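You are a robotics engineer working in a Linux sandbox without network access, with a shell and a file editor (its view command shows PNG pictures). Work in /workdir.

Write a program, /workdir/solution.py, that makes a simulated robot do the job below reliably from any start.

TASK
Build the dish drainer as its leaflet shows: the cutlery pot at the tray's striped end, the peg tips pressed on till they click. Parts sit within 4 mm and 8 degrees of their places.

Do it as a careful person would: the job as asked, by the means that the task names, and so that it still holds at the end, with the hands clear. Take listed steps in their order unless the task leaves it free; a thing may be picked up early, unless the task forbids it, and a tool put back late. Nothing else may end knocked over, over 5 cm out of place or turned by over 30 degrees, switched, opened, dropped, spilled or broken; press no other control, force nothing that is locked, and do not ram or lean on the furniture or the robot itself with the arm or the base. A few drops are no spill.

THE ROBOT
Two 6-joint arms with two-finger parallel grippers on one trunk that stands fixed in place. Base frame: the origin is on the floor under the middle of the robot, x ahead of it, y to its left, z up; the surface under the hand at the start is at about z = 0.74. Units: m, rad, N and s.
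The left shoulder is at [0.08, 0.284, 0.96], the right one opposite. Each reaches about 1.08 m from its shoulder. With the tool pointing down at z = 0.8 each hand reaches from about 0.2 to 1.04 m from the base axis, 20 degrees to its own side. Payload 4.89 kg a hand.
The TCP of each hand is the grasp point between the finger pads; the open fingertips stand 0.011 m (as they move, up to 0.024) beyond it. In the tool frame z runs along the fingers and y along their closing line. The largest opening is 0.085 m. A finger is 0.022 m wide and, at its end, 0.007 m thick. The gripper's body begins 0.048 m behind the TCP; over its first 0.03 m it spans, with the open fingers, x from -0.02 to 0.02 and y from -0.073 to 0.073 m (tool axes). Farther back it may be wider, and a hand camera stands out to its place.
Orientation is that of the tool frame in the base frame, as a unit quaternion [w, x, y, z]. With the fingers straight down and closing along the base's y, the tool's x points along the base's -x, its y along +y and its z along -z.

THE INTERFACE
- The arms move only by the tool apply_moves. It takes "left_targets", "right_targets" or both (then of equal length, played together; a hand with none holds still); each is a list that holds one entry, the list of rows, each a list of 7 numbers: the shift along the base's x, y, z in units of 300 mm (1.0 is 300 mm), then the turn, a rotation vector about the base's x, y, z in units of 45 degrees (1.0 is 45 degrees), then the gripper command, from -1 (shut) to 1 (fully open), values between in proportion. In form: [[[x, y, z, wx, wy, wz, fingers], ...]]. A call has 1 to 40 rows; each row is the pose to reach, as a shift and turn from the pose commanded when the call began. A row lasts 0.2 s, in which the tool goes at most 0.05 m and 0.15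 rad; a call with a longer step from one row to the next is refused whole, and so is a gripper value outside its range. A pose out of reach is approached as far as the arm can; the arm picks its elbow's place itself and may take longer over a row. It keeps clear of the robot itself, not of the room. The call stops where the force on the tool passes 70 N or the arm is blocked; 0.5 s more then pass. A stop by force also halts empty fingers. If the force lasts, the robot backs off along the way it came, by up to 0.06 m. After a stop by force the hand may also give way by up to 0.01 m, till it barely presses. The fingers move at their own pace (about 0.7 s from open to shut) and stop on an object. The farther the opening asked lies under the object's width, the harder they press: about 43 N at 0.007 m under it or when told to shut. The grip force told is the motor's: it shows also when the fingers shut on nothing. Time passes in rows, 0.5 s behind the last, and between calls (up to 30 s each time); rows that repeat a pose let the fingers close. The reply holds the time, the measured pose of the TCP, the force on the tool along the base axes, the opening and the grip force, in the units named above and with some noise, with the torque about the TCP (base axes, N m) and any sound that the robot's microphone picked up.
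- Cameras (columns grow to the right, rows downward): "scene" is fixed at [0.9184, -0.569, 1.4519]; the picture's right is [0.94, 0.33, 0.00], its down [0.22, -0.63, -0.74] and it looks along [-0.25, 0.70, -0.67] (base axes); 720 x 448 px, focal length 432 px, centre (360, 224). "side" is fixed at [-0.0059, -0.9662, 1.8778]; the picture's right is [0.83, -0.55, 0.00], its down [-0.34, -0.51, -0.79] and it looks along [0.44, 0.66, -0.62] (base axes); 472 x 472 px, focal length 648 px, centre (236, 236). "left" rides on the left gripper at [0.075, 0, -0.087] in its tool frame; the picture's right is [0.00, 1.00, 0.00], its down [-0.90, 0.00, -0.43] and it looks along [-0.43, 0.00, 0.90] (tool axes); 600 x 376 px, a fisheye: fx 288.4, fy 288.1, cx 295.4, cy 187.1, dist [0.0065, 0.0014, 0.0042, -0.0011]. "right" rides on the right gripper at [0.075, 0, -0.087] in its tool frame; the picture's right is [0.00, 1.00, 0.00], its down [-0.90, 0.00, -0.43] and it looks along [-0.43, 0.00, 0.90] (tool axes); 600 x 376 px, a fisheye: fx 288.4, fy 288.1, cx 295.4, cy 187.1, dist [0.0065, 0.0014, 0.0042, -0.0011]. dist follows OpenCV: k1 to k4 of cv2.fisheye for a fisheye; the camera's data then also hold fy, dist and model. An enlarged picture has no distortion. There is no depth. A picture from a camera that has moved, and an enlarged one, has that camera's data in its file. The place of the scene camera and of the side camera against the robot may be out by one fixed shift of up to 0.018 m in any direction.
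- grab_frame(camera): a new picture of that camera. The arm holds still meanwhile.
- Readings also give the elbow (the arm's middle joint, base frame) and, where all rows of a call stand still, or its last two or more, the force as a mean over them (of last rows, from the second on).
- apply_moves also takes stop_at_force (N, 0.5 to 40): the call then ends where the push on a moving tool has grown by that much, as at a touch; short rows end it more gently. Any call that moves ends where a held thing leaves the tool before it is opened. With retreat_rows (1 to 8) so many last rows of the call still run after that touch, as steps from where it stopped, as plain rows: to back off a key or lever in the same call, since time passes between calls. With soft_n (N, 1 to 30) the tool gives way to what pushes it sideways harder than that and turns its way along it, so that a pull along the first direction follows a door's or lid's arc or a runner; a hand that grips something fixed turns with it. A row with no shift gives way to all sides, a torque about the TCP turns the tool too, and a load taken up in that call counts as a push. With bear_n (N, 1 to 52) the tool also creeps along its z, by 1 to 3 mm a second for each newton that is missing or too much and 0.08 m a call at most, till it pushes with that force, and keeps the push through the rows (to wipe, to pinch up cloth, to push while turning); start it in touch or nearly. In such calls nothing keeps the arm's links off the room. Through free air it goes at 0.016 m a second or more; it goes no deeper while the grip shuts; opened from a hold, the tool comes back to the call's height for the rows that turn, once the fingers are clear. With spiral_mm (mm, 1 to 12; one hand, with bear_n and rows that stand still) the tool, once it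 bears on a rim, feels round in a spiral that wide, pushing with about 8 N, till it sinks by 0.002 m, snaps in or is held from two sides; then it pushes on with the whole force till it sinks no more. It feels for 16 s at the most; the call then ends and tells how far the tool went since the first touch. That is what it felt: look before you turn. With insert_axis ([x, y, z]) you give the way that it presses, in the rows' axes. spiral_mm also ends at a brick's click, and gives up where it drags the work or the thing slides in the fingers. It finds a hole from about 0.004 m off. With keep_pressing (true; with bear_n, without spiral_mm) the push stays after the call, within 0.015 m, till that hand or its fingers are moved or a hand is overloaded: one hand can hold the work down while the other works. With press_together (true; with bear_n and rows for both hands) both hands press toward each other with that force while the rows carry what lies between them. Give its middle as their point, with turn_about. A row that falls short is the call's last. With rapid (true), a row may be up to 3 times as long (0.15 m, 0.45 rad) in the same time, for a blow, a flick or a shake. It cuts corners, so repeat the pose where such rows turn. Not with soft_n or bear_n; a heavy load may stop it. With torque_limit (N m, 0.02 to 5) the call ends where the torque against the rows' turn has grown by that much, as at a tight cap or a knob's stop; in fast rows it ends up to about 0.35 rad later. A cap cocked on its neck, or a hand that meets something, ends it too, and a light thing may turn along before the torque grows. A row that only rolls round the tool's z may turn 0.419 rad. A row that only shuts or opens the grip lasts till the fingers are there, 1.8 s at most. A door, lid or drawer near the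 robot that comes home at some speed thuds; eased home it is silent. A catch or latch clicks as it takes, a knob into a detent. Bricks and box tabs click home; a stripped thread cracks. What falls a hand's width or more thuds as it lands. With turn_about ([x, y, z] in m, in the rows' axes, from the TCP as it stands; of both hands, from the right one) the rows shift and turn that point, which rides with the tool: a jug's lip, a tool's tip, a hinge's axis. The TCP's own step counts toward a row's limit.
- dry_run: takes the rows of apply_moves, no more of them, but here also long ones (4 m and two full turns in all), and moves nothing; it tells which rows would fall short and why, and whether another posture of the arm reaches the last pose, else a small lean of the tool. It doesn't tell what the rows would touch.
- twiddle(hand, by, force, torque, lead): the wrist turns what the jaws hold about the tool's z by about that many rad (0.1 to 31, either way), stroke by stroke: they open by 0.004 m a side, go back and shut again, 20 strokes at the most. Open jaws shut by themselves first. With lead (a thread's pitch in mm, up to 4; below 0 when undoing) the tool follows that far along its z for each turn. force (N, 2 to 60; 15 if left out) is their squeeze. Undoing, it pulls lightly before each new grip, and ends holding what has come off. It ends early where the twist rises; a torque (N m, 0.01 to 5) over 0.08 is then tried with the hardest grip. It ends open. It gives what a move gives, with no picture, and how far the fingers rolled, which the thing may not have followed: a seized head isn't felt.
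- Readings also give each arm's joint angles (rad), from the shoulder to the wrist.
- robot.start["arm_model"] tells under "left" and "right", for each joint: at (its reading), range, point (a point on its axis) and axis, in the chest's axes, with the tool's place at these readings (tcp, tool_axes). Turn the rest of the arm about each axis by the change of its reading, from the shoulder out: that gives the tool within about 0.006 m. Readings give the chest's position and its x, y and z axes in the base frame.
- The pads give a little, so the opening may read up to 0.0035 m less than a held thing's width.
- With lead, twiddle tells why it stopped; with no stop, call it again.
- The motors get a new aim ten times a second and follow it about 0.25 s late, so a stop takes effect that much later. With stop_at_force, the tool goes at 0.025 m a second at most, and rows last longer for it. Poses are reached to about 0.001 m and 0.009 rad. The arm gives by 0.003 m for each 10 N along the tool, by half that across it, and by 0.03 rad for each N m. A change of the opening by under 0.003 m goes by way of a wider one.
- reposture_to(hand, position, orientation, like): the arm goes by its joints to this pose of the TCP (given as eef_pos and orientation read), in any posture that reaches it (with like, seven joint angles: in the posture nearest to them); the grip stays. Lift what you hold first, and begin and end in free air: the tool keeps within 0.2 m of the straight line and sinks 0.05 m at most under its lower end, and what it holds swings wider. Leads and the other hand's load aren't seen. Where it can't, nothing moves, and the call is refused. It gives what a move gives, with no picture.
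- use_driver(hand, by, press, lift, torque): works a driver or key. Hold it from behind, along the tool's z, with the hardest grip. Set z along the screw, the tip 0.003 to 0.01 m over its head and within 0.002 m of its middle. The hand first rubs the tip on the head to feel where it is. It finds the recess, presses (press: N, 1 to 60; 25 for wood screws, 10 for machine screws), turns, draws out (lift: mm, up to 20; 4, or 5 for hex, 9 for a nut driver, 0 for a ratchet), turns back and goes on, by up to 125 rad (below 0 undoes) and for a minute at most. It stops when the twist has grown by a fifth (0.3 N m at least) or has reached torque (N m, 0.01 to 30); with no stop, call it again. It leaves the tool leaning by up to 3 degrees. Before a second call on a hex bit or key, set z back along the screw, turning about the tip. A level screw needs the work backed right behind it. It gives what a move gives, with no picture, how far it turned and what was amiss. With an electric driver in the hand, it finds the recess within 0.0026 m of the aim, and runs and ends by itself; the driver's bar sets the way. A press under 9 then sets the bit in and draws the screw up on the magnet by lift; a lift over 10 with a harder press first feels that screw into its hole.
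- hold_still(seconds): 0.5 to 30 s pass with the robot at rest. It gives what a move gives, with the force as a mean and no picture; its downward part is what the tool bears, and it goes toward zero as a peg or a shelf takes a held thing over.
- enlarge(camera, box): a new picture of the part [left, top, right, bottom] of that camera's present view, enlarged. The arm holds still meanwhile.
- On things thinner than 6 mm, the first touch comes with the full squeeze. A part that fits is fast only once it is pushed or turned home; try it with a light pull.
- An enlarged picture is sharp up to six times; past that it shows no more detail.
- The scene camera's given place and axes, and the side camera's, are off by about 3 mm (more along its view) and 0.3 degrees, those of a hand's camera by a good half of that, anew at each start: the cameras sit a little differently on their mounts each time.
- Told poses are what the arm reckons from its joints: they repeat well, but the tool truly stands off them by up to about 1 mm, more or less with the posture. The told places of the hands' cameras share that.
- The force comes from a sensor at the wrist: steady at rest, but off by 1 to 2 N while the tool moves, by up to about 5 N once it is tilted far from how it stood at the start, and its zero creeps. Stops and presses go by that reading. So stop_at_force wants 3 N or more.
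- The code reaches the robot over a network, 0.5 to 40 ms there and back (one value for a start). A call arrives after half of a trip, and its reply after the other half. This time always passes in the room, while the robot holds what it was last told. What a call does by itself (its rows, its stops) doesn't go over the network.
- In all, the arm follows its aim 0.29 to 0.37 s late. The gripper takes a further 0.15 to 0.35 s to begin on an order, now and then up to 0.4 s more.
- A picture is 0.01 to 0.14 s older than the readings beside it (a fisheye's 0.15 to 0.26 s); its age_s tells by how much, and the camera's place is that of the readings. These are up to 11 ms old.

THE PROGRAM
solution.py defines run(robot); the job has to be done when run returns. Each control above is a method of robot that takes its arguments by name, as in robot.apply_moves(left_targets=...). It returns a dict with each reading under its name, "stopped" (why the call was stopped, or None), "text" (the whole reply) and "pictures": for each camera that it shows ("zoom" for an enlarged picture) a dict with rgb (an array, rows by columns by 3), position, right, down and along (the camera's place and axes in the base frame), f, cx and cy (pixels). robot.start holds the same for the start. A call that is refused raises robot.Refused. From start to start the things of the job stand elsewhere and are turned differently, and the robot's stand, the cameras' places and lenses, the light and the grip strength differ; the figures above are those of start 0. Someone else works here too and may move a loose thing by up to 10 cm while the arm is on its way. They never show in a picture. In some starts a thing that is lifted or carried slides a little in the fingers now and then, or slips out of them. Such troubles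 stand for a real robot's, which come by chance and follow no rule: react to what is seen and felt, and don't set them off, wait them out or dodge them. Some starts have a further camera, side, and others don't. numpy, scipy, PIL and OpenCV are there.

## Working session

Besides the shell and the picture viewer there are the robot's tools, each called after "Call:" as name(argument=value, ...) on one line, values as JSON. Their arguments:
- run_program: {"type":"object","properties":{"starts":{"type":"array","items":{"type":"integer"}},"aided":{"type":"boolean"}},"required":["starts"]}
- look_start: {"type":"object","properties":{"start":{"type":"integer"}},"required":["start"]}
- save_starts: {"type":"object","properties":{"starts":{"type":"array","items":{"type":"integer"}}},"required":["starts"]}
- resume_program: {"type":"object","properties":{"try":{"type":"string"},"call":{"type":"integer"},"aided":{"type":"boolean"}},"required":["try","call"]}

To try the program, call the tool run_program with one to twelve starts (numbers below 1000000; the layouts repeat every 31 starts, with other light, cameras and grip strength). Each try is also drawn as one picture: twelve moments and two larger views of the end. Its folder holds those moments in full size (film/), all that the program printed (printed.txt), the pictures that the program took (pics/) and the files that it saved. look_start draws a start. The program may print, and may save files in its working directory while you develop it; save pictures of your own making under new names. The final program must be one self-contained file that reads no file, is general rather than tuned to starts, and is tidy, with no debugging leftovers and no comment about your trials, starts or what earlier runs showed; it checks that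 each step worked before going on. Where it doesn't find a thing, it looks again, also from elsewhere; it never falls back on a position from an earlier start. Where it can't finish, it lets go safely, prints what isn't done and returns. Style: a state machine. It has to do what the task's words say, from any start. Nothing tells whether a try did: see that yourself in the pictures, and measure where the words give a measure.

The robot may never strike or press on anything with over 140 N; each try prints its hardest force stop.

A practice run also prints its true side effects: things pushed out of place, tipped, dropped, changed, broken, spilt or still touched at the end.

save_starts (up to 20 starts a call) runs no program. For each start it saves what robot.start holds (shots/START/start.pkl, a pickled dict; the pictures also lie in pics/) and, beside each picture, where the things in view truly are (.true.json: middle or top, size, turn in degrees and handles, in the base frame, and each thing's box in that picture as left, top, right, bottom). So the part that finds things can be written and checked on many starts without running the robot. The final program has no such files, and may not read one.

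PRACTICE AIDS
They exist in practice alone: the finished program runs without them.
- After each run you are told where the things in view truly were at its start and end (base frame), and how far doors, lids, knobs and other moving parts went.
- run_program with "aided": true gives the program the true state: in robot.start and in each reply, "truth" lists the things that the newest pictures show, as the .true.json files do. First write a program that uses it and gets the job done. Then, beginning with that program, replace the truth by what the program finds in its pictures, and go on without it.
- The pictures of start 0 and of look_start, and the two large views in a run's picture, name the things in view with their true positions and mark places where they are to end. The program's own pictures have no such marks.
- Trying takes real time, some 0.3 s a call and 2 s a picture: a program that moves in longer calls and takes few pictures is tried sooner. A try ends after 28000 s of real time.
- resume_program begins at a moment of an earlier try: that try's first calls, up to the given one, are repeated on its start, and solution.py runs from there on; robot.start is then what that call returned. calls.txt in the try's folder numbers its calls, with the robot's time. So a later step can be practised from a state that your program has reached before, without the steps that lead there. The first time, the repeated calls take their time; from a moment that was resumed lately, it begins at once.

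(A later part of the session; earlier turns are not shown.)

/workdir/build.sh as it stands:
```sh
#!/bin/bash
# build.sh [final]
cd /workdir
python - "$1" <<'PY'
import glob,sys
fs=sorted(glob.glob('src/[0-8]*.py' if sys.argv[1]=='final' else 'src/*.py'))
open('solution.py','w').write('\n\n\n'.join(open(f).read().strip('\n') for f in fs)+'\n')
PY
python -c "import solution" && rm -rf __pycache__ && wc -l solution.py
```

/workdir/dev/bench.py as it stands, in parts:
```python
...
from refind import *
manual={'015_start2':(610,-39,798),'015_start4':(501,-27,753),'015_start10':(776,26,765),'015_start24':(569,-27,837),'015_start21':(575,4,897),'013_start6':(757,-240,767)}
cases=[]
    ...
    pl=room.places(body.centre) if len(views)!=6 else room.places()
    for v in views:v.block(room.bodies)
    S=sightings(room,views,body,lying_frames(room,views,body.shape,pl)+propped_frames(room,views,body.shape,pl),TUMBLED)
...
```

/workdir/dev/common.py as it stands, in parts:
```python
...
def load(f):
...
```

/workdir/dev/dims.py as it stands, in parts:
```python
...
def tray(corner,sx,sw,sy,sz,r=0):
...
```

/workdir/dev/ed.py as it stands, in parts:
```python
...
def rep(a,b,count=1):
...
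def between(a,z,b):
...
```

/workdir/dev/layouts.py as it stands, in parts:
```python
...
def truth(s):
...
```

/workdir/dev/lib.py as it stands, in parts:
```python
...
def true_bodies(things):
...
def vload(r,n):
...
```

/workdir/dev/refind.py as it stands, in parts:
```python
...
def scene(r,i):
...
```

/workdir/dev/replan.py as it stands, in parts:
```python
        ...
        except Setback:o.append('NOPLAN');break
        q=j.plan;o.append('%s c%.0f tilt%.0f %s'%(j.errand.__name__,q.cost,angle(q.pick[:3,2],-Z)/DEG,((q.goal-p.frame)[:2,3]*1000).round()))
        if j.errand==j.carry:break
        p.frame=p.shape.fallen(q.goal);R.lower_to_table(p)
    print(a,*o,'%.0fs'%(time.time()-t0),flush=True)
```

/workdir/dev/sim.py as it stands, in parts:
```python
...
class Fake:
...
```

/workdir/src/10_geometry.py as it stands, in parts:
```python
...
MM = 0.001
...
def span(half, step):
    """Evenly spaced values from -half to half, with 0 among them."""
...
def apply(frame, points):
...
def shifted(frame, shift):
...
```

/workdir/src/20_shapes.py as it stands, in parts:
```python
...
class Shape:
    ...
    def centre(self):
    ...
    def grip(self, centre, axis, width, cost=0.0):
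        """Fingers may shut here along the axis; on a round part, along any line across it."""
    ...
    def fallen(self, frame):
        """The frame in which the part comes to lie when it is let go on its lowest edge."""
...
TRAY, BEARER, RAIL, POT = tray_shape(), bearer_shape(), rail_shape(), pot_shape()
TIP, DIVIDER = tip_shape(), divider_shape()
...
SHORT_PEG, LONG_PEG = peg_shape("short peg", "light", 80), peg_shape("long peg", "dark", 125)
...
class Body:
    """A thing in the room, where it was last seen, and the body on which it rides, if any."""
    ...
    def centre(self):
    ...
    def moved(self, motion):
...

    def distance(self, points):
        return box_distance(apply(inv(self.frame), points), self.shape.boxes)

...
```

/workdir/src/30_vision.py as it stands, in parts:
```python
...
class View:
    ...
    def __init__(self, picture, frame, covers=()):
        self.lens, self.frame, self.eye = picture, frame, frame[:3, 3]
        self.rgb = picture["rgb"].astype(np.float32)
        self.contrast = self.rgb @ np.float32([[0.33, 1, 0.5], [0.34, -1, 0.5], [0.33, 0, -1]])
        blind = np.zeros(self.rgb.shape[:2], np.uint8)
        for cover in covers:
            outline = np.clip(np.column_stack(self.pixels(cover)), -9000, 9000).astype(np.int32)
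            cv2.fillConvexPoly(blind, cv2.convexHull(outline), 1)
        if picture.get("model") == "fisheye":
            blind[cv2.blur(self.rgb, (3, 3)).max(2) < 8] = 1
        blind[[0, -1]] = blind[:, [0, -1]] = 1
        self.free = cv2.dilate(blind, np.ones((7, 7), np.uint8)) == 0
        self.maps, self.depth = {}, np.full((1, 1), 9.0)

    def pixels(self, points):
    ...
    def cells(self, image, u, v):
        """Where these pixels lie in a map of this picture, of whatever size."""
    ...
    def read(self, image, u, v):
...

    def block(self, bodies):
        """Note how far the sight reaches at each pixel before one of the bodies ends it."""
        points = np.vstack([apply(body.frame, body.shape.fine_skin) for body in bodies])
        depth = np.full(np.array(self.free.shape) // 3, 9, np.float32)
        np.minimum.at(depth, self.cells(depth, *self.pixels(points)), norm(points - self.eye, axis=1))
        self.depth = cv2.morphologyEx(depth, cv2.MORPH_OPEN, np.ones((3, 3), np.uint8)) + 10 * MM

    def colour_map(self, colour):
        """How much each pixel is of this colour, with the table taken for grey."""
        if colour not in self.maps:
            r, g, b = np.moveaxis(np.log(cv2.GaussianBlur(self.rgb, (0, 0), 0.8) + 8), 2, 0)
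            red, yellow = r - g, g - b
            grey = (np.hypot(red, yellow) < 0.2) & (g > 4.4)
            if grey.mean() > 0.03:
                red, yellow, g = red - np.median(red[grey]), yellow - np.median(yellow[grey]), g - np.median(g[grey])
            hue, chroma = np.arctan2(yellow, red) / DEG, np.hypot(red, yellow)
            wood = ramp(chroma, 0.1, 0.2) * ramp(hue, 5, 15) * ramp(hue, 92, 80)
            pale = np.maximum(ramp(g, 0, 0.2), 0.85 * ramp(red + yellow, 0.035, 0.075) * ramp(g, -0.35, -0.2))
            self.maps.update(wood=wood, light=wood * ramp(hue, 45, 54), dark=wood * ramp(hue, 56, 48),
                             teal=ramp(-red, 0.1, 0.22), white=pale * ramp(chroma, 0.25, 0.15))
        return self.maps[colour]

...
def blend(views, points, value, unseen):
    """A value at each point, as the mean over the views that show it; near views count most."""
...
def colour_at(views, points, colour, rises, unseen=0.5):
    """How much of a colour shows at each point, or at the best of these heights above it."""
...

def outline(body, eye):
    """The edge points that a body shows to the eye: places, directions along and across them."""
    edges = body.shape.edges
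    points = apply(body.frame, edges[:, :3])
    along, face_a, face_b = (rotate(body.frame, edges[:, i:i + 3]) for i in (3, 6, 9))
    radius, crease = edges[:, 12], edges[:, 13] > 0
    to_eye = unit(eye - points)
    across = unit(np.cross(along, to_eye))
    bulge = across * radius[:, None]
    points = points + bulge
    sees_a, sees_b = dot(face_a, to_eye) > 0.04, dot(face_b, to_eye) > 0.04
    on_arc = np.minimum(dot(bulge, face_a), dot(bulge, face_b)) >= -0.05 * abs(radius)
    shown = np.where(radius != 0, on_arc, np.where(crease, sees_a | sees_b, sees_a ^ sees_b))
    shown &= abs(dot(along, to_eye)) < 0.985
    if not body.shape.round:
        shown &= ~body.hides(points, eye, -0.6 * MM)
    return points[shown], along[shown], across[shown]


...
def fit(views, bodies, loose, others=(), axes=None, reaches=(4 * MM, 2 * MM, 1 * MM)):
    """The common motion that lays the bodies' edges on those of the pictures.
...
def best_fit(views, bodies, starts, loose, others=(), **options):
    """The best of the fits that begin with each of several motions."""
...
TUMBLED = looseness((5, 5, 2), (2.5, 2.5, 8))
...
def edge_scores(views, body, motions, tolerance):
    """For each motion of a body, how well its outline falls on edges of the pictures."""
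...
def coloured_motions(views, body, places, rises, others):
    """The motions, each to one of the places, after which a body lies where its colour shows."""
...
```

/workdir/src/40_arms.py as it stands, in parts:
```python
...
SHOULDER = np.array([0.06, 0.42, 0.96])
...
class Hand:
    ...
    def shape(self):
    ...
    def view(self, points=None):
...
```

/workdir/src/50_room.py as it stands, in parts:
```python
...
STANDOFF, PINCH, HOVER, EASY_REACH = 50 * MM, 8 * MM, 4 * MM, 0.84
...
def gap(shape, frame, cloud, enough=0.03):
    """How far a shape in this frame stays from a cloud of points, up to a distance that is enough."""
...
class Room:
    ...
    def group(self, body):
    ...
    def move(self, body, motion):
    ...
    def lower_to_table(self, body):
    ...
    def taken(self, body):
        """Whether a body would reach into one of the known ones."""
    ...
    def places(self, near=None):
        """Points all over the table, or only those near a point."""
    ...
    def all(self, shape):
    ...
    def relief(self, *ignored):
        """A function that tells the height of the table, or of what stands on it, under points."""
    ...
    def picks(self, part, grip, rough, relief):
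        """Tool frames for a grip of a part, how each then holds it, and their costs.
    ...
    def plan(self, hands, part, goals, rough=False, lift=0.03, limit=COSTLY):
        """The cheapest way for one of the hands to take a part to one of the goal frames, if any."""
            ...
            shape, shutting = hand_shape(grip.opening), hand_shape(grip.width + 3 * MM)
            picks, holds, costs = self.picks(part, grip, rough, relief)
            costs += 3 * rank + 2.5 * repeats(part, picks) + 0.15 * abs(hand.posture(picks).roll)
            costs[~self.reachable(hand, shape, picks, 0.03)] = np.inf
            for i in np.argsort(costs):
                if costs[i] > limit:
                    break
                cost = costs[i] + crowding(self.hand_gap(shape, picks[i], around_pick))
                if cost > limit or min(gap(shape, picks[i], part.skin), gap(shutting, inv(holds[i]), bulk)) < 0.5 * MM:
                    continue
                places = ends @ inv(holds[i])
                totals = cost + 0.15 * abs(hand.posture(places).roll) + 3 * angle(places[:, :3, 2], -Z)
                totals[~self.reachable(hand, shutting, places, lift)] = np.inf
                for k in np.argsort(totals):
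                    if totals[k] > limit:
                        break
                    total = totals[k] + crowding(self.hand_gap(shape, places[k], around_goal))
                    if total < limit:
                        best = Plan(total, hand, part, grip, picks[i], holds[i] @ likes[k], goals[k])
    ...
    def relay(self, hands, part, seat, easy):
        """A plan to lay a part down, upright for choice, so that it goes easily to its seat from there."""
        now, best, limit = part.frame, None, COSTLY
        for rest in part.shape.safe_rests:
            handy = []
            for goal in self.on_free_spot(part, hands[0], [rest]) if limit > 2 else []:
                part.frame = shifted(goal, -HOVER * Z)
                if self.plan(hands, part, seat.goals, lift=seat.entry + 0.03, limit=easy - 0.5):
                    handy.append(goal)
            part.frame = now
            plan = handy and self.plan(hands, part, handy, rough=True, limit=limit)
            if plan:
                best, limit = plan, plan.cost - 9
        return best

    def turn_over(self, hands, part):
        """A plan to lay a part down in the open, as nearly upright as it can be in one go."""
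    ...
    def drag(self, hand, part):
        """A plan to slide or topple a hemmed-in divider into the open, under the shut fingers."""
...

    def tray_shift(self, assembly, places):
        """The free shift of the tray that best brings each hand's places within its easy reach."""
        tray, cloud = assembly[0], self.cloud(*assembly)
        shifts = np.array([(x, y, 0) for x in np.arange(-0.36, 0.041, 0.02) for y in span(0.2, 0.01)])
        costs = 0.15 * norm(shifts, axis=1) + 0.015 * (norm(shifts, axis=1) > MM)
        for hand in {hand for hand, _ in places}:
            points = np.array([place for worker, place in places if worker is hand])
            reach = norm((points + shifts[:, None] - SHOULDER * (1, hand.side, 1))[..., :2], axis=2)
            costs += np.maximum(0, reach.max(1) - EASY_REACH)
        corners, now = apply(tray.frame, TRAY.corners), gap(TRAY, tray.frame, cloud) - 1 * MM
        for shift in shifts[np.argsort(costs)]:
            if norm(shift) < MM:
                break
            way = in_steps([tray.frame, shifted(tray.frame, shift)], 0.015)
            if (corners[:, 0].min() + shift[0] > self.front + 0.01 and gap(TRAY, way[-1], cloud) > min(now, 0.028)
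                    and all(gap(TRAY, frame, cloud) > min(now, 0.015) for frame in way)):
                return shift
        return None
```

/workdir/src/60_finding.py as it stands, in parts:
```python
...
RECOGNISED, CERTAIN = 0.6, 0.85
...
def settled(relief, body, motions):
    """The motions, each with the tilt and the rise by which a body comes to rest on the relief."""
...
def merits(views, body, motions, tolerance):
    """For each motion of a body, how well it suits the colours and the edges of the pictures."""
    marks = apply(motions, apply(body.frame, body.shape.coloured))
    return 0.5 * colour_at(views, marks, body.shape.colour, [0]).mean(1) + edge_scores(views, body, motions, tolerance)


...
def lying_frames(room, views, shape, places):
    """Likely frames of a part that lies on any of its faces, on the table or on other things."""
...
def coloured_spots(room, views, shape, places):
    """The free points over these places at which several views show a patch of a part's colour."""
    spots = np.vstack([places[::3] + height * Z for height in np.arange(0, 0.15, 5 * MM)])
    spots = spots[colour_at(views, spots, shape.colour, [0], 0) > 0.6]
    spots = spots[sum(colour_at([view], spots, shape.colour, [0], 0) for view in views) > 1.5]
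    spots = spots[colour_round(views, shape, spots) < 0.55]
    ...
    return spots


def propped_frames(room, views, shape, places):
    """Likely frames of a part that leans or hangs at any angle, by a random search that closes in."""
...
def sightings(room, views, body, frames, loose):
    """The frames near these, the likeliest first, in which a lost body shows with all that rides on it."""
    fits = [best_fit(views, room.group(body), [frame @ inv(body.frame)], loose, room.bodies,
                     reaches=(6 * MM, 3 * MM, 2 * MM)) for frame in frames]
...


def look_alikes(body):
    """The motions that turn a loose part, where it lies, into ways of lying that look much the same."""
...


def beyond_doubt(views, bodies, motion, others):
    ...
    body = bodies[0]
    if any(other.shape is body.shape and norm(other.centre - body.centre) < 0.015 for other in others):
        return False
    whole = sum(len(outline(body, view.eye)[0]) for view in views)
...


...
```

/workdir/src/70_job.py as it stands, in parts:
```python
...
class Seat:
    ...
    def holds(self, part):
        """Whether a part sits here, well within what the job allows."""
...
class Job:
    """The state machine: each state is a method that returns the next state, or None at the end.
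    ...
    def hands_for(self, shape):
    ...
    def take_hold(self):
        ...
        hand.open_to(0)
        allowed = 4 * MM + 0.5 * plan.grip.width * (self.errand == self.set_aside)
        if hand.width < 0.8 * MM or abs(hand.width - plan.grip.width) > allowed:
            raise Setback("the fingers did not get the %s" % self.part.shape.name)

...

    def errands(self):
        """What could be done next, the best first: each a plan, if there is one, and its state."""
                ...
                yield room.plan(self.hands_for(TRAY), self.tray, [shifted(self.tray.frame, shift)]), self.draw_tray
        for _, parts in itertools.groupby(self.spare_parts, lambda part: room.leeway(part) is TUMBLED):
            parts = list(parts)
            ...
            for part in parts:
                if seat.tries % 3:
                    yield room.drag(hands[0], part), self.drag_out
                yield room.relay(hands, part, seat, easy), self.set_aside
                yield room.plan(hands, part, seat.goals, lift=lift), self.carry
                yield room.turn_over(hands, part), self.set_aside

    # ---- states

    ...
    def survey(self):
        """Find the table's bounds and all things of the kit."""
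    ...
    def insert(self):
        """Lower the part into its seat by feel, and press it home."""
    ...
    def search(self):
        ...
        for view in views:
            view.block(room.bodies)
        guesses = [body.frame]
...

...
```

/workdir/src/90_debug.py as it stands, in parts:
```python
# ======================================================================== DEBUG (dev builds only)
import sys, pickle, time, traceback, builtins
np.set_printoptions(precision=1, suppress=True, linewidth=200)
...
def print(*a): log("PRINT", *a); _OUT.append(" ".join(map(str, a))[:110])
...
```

View /workdir/view/a.png

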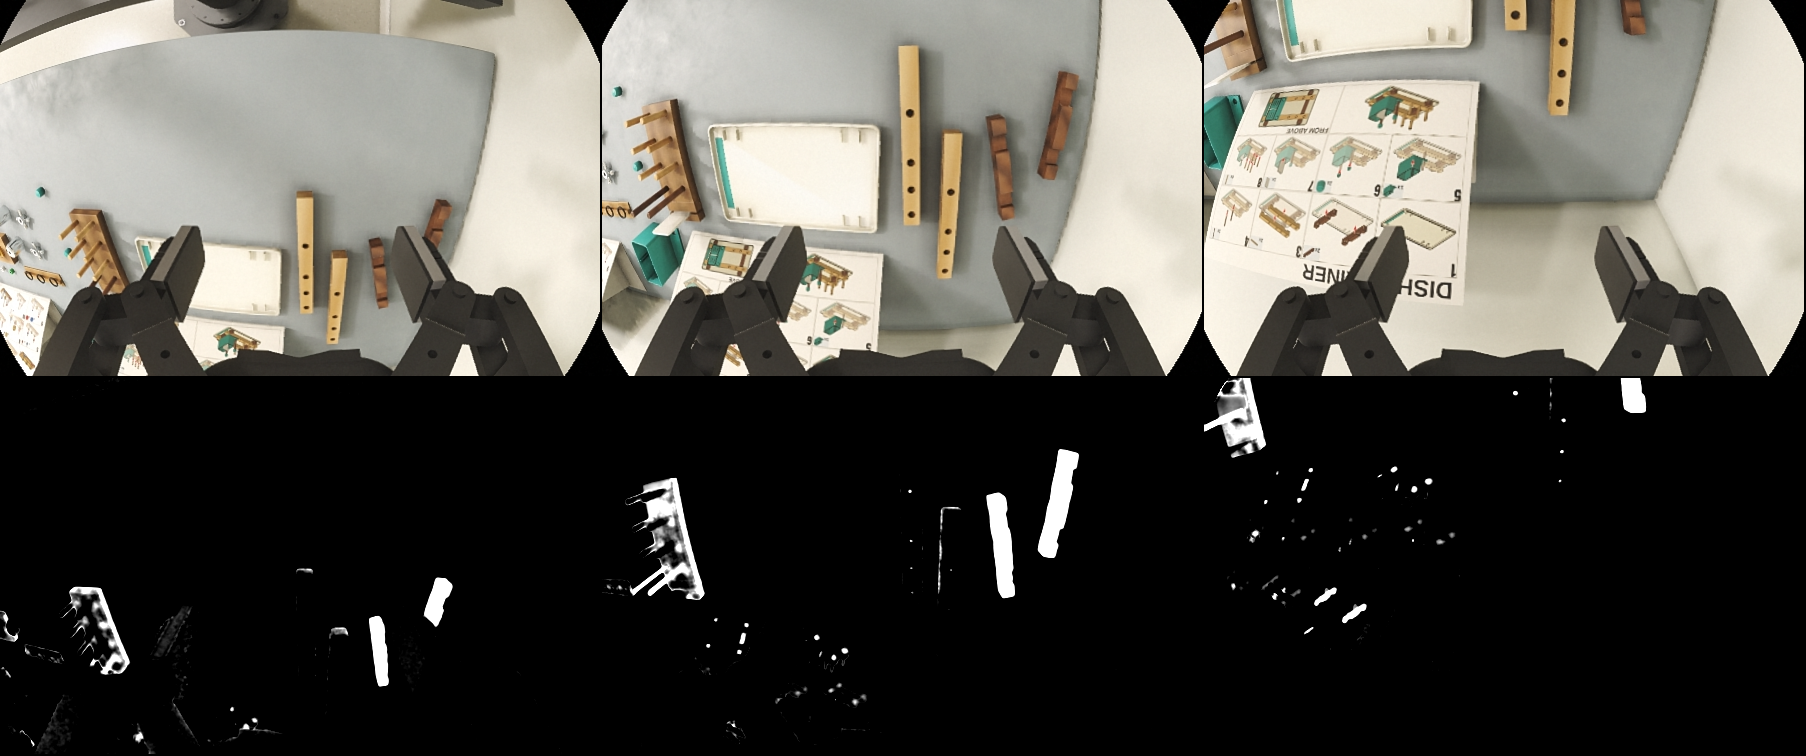

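```bash
cd /workdir/dev; export OMP_NUM_THREADS=1; python - <<'E'
from ed import *
# twins
rep('''    def distance(self, points):
''','''    def doubles(self, others):
        """Whether this is one of the other bodies over again."""
        return any(other.shape is self.shape and norm(other.centre - self.centre) < 0.015 for other in others)

    def distance(self, points):
''')
rep('''    if any(other.shape is body.shape and norm(other.centre - body.centre) < 0.015 for other in others):
        return False''','''    if body.doubles(others):
        return False''')
between('''    fits = [best_fit(views, room.group(body)''','''def look_alikes''','''    seen = []
    for frame in frames:
        found = best_fit(views, room.group(body), [frame @ inv(body.frame)], loose, room.bodies,
                         reaches=(6 * MM, 3 * MM, 2 * MM))
        there = body.moved(found.motion)
        doubt = 0.3 * room.taken(there)
        if found.share > RECOGNISED + doubt and not there.doubles(room.bodies):
            seen.append((8 / found.seen + doubt / 2 - found.share, there.frame))
    return [frame for _, frame in sorted(seen, key=lambda sighting: sighting[0])]


''')
# grips
rep('''        allowed = 4 * MM + 0.5 * plan.grip.width * (self.errand == self.set_aside)
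        if hand.width < 0.8 * MM or abs(hand.width - plan.grip.width) > allowed:''','''        error = abs(hand.width - plan.grip.width)
        if error > 0.5 * plan.grip.width or (error > 4 * MM and self.errand != self.set_aside):''')
rep('''                if cost > limit or min(gap(shape, picks[i], part.skin), gap(shutting, inv(holds[i]), bulk)) < 0.5 * MM:
                    continue
''','''                if cost > limit or min(gap(shape, picks[i], part.skin), gap(shutting, inv(holds[i]), bulk),
                                       gap(shutting, picks[i], around_pick)) < 0.5 * MM:
                    continue
''')
# novelty
between('''    def block(self, bodies):''','''    def colour_map''','''    def depth_of(self, bodies):
        """How far the sight reaches at each pixel before one of the bodies ends it."""
        depth = np.full(np.array(self.free.shape) // 3, 9, np.float32)
        for points in (apply(body.frame, body.shape.fine_skin) for body in bodies):
            np.minimum.at(depth, self.cells(depth, *self.pixels(points)), norm(points - self.eye, axis=1))
        return cv2.morphologyEx(depth, cv2.MORPH_OPEN, np.ones((3, 3), np.uint8))

    def expect(self, bodies, colour):
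        """Note what the known bodies hide, and where they are of a colour themselves."""
        alike = [body for body in bodies if body.shape.colour in (colour, None) or (body.shape, colour) == (TRAY, "white")]
        self.depth = self.depth_of(bodies) + 10 * MM
        self.familiar = cv2.dilate(np.uint8(self.depth_of(alike) < np.minimum(self.depth, 8)), None) > 0

''')
rep('''self.maps, self.depth = {}, np.full((1, 1), 9.0)''','''self.maps, self.depth, self.familiar = {}, np.full((1, 1), 9.0), np.full((1, 1), False)''')
rep('''def outline(body, eye):''','''def news_at(views, points, colour):
    """How much of a colour shows at each point that no known body accounts for."""
    def amount(view, u, v):
        return view.read(view.colour_map(colour), u, v) * ~view.read(view.familiar, u, v)
    return blend(views, points, amount, 0)


def outline(body, eye):''')
rep('''    return 0.5 * colour_at(views, marks, body.shape.colour, [0]).mean(1) + edge_scores(views, body, motions, tolerance)''',
'''    colours = 0.4 * colour_at(views, marks, body.shape.colour, [0]) + 0.2 * news_at(views, marks, body.shape.colour)
    return colours.mean(1) + edge_scores(views, body, motions, tolerance)''')
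rep('''    spots = spots[sum(colour_at([view], spots, shape.colour, [0], 0) for view in views) > 1.5]''',
'''    spots = spots[sum(news_at([view], spots, shape.colour) for view in views) > 1.3]''')
rep('''view.block(room.bodies)''','''view.expect(room.bodies, body.shape.colour)''')
E
sed -i "s/v.block(room.bodies)/v.expect(room.bodies,body.shape.colour)/; s/^manual={/manual={'017_start53':(710,-116,781),/" bench.py
(timeout 575 python bench.py 0 divider,tip '017' > /tmp/b0 & timeout 575 python bench.py 1 divider,tip '017' >/tmp/b1; wait); cat /tmp/b0 /tmp/b1
```

```text
017/53:12 div ->9 53s; 017/54:10 tip 3>0 49s; 017/55:11 div 0>0 67s; 017/56:10 tip 0>0 43s; 017/56:12 div 0>0 54s; 017/57:12 div 0>0 49s; 017/58:16 tip 0>0 35s; 017/58:18 tip 0>0 38s; 017/58:20 tip 0>0 40s; 017/58:22 tip 0>0 42s; 017/59:10 tip 0>0 38s; 017/59:12 tip 8>- 2s; 017/59:14 tip 4>- 3s; 017/60:12 tip 2>0 32s; 017/61:12 tip ->- 3s; 017/61:16 tip ->- 3s; 017/61:18 tip ->- 4s; 017/62:11 tip 2>2 3s; 017/62:13 tip 10>7 3s; 017/62:15 tip 9>- 3s; 017/53:14 div 29>5 55s; 017/55:10 div 0>0 67s; 017/55:12 div 0>0 67s; 017/56:11 tip 2>0 4s; 017/57:11 div 0>0 45s; 017/58:15 tip 0>0 32s; 017/58:17 tip 0>0 33s; 017/58:19 tip 0>0 35s; 017/58:21 tip 0>0 33s; 017/58:23 tip 0>0 37s; 017/59:11 tip 0>0 39s; 017/59:13 tip 0>0 3s; 017/59:16 div 1>2 50s; 017/60:13 tip 1>1 34s; 017/61:15 tip 0>0 33s; 017/61:17 tip ->- 3s; 
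```

```bash
cd /workdir/dev; export OMP_NUM_THREADS=1; cat > cands.py <<'E'
import sys,warnings;warnings.simplefilter('ignore');sys.path.insert(0,'/workdir/dev')
from refind import *
r,k=sys.argv[1].split(':');true=np.array(eval(sys.argv[2]))*MM
room,views,body,res=scene(r,int(k));sh=body.shape
for v in views:v.expect(room.bodies,sh.colour)
pl=room.places(body.centre) if len(views)!=6 else room.places()
sp=coloured_spots(room,views,sh,pl);print('spots',len(sp),(norm(sp-true,axis=1)<0.04).sum())
for name,fr in(('lying',lying_frames(room,views,sh,pl)),('propped',propped_frames(room,views,sh,pl))):
    o=[]
    for f in fr:
        q=fit(views,[Body(sh,f)],TUMBLED,room.bodies,reaches=(6*MM,3*MM,2*MM));b=Body(sh,q.motion@f)
        o.append((round(q.share,2),q.seen,round(float(news_at(views,apply(b.frame,sh.coloured),sh.colour).mean()),2),int(room.taken(b)),round(norm(b.centre-true)*1000)))
    o.sort(reverse=True);print(name,*['%.2f/n%d/new%.2f/t%d/d%d'%x for x in o[:7]+[x for x in o[7:] if x[4]<25][:4]])
E
python cands.py 017_start53:12 710,-116,781 > /tmp/c0 & python cands.py 017_start62:12 532,165,797 > /tmp/c1; python cands.py 017_start61:12 663,-41,798 >> /tmp/c1; python cands.py 015_start24:10 569,-27,837 >> /tmp/c1; wait; cat /tmp/c0 /tmp/c1
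```

```text
spots 579 210
lying 0.91/n255/new0.00/t0/d262 0.91/n226/new0.00/t0/d233 0.91/n171/new0.00/t0/d289 0.90/n226/new0.00/t0/d281 0.88/n226/new0.00/t0/d203 0.88/n223/new0.00/t0/d210 0.87/n226/new0.00/t0/d211 0.56/n377/new0.49/t0/d10 0.33/n499/new0.52/t1/d2 0.32/n540/new0.53/t0/d17 0.31/n368/new0.33/t0/d12
propped 0.78/n473/new0.54/t0/d0 0.78/n141/new0.77/t0/d220 0.77/n478/new0.55/t0/d0 0.77/n473/new0.54/t0/d0 0.77/n473/new0.54/t0/d0 0.77/n473/new0.54/t0/d0 0.75/n145/new0.78/t0/d229 0.62/n465/new0.58/t0/d2
spots 0 0
lying 0.75/n342/new0.00/t0/d73 0.74/n203/new0.00/t0/d73 0.72/n307/new0.00/t0/d70 0.67/n220/new0.00/t0/d72 0.64/n90/new0.00/t0/d91 0.61/n64/new0.00/t0/d130 0.60/n215/new0.00/t0/d73 0.53/n195/new0.00/t0/d24
propped
spots 0 0
lying 0.86/n107/new0.00/t0/d70 0.85/n129/new0.00/t0/d70 0.85/n109/new0.00/t0/d70 0.82/n232/new0.00/t0/d73 0.82/n159/new0.00/t0/d73 0.81/n236/new0.00/t0/d69 0.76/n162/new0.00/t0/d69
propped
spots 40 9
lying 0.88/n110/new0.57/t1/d1 0.79/n204/new0.00/t0/d85 0.72/n265/new0.00/t0/d117 0.72/n100/new0.48/t0/d2 0.69/n214/new0.00/t0/d84 0.66/n234/new0.00/t0/d52 0.66/n74/new0.00/t0/d196
propped 0.82/n117/new0.57/t1/d1 0.78/n118/new0.37/t0/d45 0.77/n115/new0.26/t0/d50 0.75/n108/new0.42/t0/d48 0.72/n114/new0.45/t0/d49 0.66/n175/new0.38/t0/d48 0.63/n182/new0.34/t0/d13 0.63/n158/new0.17/t0/d13 0.63/n157/new0.26/t0/d12 0.61/n182/new0.25/t0/d13 0.58/n167/new0.32/t0/d7
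```

```bash
cd /workdir/dev; export OMP_NUM_THREADS=1; python - <<'E'
from ed import *
rep('''        doubt = 0.3 * room.taken(there)
        if found.share > RECOGNISED + doubt and not there.doubles(room.bodies):
            seen.append((8 / found.seen + doubt / 2 - found.share, there.frame))
    return [frame for _, frame in sorted(seen, key=lambda sighting: sighting[0])]''',
'''        news = news_at(views, apply(there.frame, body.shape.coloured), body.shape.colour).mean()
        trust = found.share + 0.3 * (news - room.taken(there))
        if min(found.share, trust) > RECOGNISED and not there.doubles(room.bodies):
            seen.append((trust - 8 / found.seen, there.frame))
    return [frame for _, frame in sorted(seen, key=lambda sighting: -sighting[0])]''')
E
cat > /tmp/a.py <<'E'
import sys,warnings;warnings.simplefilter('ignore');sys.path.insert(0,'/workdir/dev')
from refind import *
for r,k,true in (('017_start62',12,(532,165,797)),('017_start61',12,(663,-41,798))):
    room,views,body,res=scene(r,k);true=np.array(true)*MM
    for v in views:v.expect(room.bodies,'teal')
    pl=room.places(body.centre);relief=room.relief()
    for rest in TIP.rests:
        b=Body(TIP,rest);m=settled(relief,b,coloured_motions(views,b,pl,np.arange(0,0.06,0.012),room.bodies))
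        c=apply(m,b.centre[None])[:,0];d=norm(c-true,axis=1);s=merits(views,b,m,3.2*MM);near=d<0.006
        print(len(m),near.sum(),'%.0f'%(d.min()*1000),s.max().round(2),end=' ')
        if near.any():
            i=np.where(near)[0][s[near].argmax()];q=fit(views,[b.moved(m[i])],TUMBLED,room.bodies,reaches=(6*MM,3*MM,2*MM));print(s[i].round(2),(s>s[i]).sum(),q.share.round(2),q.seen,end='')
        print()
E
python /tmp/a.py
```

```text
489 0 18 0.68 
7210 2 5 0.68 0.29 5337 0.64 66
498 0 18 0.67 
601 8 1 0.8 0.52 36 0.51 228
8668 101 1 0.71 0.58 182 0.36 162
602 8 1 0.8 0.54 25 0.46 342
```

```bash
cd /workdir/dev; export OMP_NUM_THREADS=1; python - <<'E'
from ed import *
between('''    def tray_shift(self''','''        corners, now =''','''    def tray_shift(self, tray, places, hemmed_in):
        """The free shift of the tray that best brings each hand's places within its easy reach.

        As far as that reach allows, it also makes room beside parts that are hemmed in.
        """
        cloud = self.cloud(*self.group(tray), *hemmed_in)
        shifts = np.array([(x, y, 0) for x in np.arange(-0.36, 0.041, 0.02) for y in span(0.2, 0.01)])
        costs = 0.15 * norm(shifts, axis=1) + 0.015 * (norm(shifts, axis=1) > MM)
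        for hand in {hand for hand, _ in places}:
            points = np.array([place for worker, place in places if worker is hand])
            reach = norm((points + shifts[:, None] - SHOULDER * (1, hand.side, 1))[..., :2], axis=2)
            costs += np.maximum(0, reach.max(1) - EASY_REACH)
        for part in hemmed_in:
            def apart(share):
                middles = apply(inv(tray.frame), part.centre - share * shifts)
                return (abs(middles) - TRAY.size / 2)[:, :2].max(1)
            costs -= 0.7 * np.minimum(apart(1), 0.14)
            costs[(apart(0) < 0) | (apart(0.1) < apart(0))] = np.inf
''')
rep('''        for shift in shifts[np.argsort(costs)]:
''','''        for shift in shifts[np.argsort(costs)[:np.isfinite(costs).sum()]]:
''')
between('''    def errands(self):''','''        for _, parts in itertools''','''    def tray_plan(self, *hemmed_in):
        """A plan to slide the tray to a better place, if there is one."""
        places = [(self.hands_for(seat.shape)[0], seat.frame[:3, 3]) for seat in self.empty_seats]
        shift = self.room.tray_shift(self.tray, places, hemmed_in)
        return shift is not None and self.room.plan(self.hands_for(TRAY), self.tray, [shifted(self.tray.frame, shift)])

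    def errands(self):
        """What could be done next, the best first: each a plan, if there is one, and its state."""
        room, seat = self.room, self.seat
        hands, lift = self.hands_for(seat.shape), seat.entry + 0.03
        easy = 12 if seat.shape.slender else 4 if seat.shape is TIP else 9
        if seat.shape in (BEARER, LONG_PEG) and seat.tries < 5:
            yield self.tray_plan(), self.draw_tray
''')
rep('''                yield room.turn_over(hands, part), self.set_aside
''','''                yield room.turn_over(hands, part), self.set_aside
                yield self.tray_plan(part), self.draw_tray
''')
E
cd ..; python - <<'E'
s=open('dev/replan.py').read()
s=s.replace("        p.frame=p.shape.fallen(q.goal)","        if j.errand==j.draw_tray:\n            R.move(j.tray,q.goal@inv(j.tray.frame));p.frame=p.shape.fallen(p.frame);R.lower_to_table(p);continue\n        p.frame=p.shape.fallen(q.goal)").replace("(q.goal-p.frame)","(q.goal-q.part.frame)")
open('dev/replan.py','w').write(s)
E
python dev/replan.py 017_start55:70 017_start63:80 & python dev/replan.py 017_start57:76 017_start57:75; wait
```

```text
017_start57:76 drag_out c0 tilt0 [30. 30.] set_aside c3 tilt0 [-195. -173.] carry c11 tilt45 [-32. 193.] 9s
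017_start57:75 drag_out c0 tilt0 [30. 30.] set_aside c3 tilt0 [-196. -186.] carry c11 tilt45 [-32. 193.] 11sTraceback (most recent call last):
  File "/workdir/dev/replan.py", line 10, in <module>
    tr=R.all(TRAY)[0];j.tray.frame=tr.frame;R.bodies[R.bodies.index(tr)]=j.tray
       ~~~~~~~~~~~^^^
IndexError: list index out of range
```

```bash
cd /workdir/dev; export OMP_NUM_THREADS=1; python - <<'E'
from ed import *
rep('''                if seat.tries % 3:
                    yield room.drag(hands[0], part), self.drag_out
''','''                drag = room.drag(hands[0], part)
                if seat.tries % 3:
                    yield drag, self.drag_out
''')
rep('''                yield self.tray_plan(part), self.draw_tray
''','''                yield self.tray_plan(part), self.draw_tray
                yield drag, self.drag_out
''')
E
cd ..; grep "confirm#" runs/017_start55/log.txt | tail -4 | cut -c1-60; python dev/replan.py 017_start55:73 & python dev/replan.py 017_start63:80; wait
```

```text
   confirm#72 v107 divider starts 13 share 0.96 n397 [750.8 
   confirm#73 v107 divider starts 4 share 0.96 n397 [750.8 -
   confirm#76 v115 divider starts 13 share 0.96 n375 [751.1 
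   confirm#77 v115 divider starts 4 share 0.96 n375 [751.1 -
017_start63:80 drag_out c0 tilt0 [  0. -50.] carry c0 tilt0 [-20. 123.] 2s
017_start55:73 drag_out c0 tilt0 [130.  20.] carry c11 tilt30 [-373.   55.] 2s
```

```bash
cd /workdir; export OMP_NUM_THREADS=1; cat > dev/resurvey.py <<'E'
# resurvey.py part glob : replay the first survey of recorded runs against the true layout
import sys,time;sys.path.insert(0,'/workdir/dev')
from lib import *
from sim import Fake
for d in sorted(glob.glob('/workdir/runs/'+sys.argv[2]))[int(sys.argv[1])::2]:
    r=d.split('/')[-1];s=int(r.split('start')[-1])%31
    ns=pickle.load(open(d+'/sightings.pkl','rb'))[0][0];views=[vload(r,n) for n in ns]
    j=Job(Fake(pickle.load(open(f'shots/{s}/start.pkl','rb'))));j.look_over_table=lambda:views
    try:j.survey();o=''
    except Setback as e:o=str(e)
    err=[(min([norm(b.centre-t.centre) for b in j.room.all(t.shape)]+[9]),t.shape.name) for t in true_bodies(truth(s))]
    print('%s:%.0f%s'%(r[-2:],max(err)[0]*1000,o+(max(err)[1] if max(err)[0]>0.006 else '')),end=' ',flush=True)
E
(timeout 575 python dev/resurvey.py 0 '01[467]_start*' >/tmp/b0 & timeout 575 python dev/resurvey.py 1 '01[467]_start*' > /tmp/b1; wait); cat /tmp/b0 /tmp/b1
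```

```text
29:1 31:1 33:2 35:1 37:2 39:2 41:2 43:2 45:1 47:2 49:2 51:2 53:2 55:1 57:2 59:2 61:2 63:1 30:1 32:2 34:2 36:2 38:1 40:2 42:2 44:2 46:2 48:2 50:3 52:2 54:2 56:2 58:2 60:2 62:2 64:2 
```

```bash
cd /workdir; export OMP_NUM_THREADS=1; (python dev/sim.py "range(0,31,2)" > /tmp/t0 & python dev/sim.py "range(1,31,2)" > /tmp/t1; wait); cat /tmp/t0 /tmp/t1 | sort -n | awk '{printf "%s:%s ", $1, $2} /FAIL|!reach/{print}'; echo; diff <(cat /tmp/s0 /tmp/s1 | sort -n | sed 's/ [0-9]*s$//') <(cat /tmp/t0 /tmp/t1 | sort -n| sed 's/ [0-9]*s$//') | grep '^[<>]' | cut -c1-200
```

```text
0:16 1:16 2:16 3:16 4:16 5:16 6:16 7:16 8:16 9:16 10:16 11:16 12:16 13:16 14:16 15:16 16:16 17:16 18:16 19:16 20:16 21:16 22:16 23:16 24:16 25:16 26:16 27:16 28:16 29:16 30:16 
< 0 16 tray[-22.  -3.] bear:l30°c6 RELAY rail:l0°c0 RELAY rail:l0°c0 divi:r10°c2
> 0 16 tray[-22.  -3.] bear:l30°c6 RELAY rail:l0°c0 rail:r30°c8 RELAY rail:l0°c0 divi:r10°c2
```

```bash
cd /workdir/dev; export OMP_NUM_THREADS=1; python - <<'E'
from ed import *
rep('''        for rest in part.shape.safe_rests:
            handy = []
''','''        for rest in part.shape.safe_rests:
            handy, onward = [], 3.5 if rest is part.shape.rests[0] else easy - 0.5
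''')
rep('''limit=easy - 0.5):''','''limit=onward):''')
E
cd ..; python dev/sim.py "[0]"; sed -i 's/^FORCE = .*/FORCE = {"pot": [0.3], "tip": [0.4, 0.4], "divider": [1, 0.7]}/' src/90_debug.py; sed -i 's/^import sys, pickle, time, traceback, builtins/import sys, pickle, time, traceback, builtins, warnings; warnings.filterwarnings("ignore", "Gimbal")/' src/90_debug.py; ./build.sh; cp -r src dev/bak/src_018
```

```text
0 16 tray[-22.  -3.] bear:l30°c6 RELAY rail:l0°c0 RELAY rail:l0°c0 divi:r10°c2 4s
2128 solution.py
```

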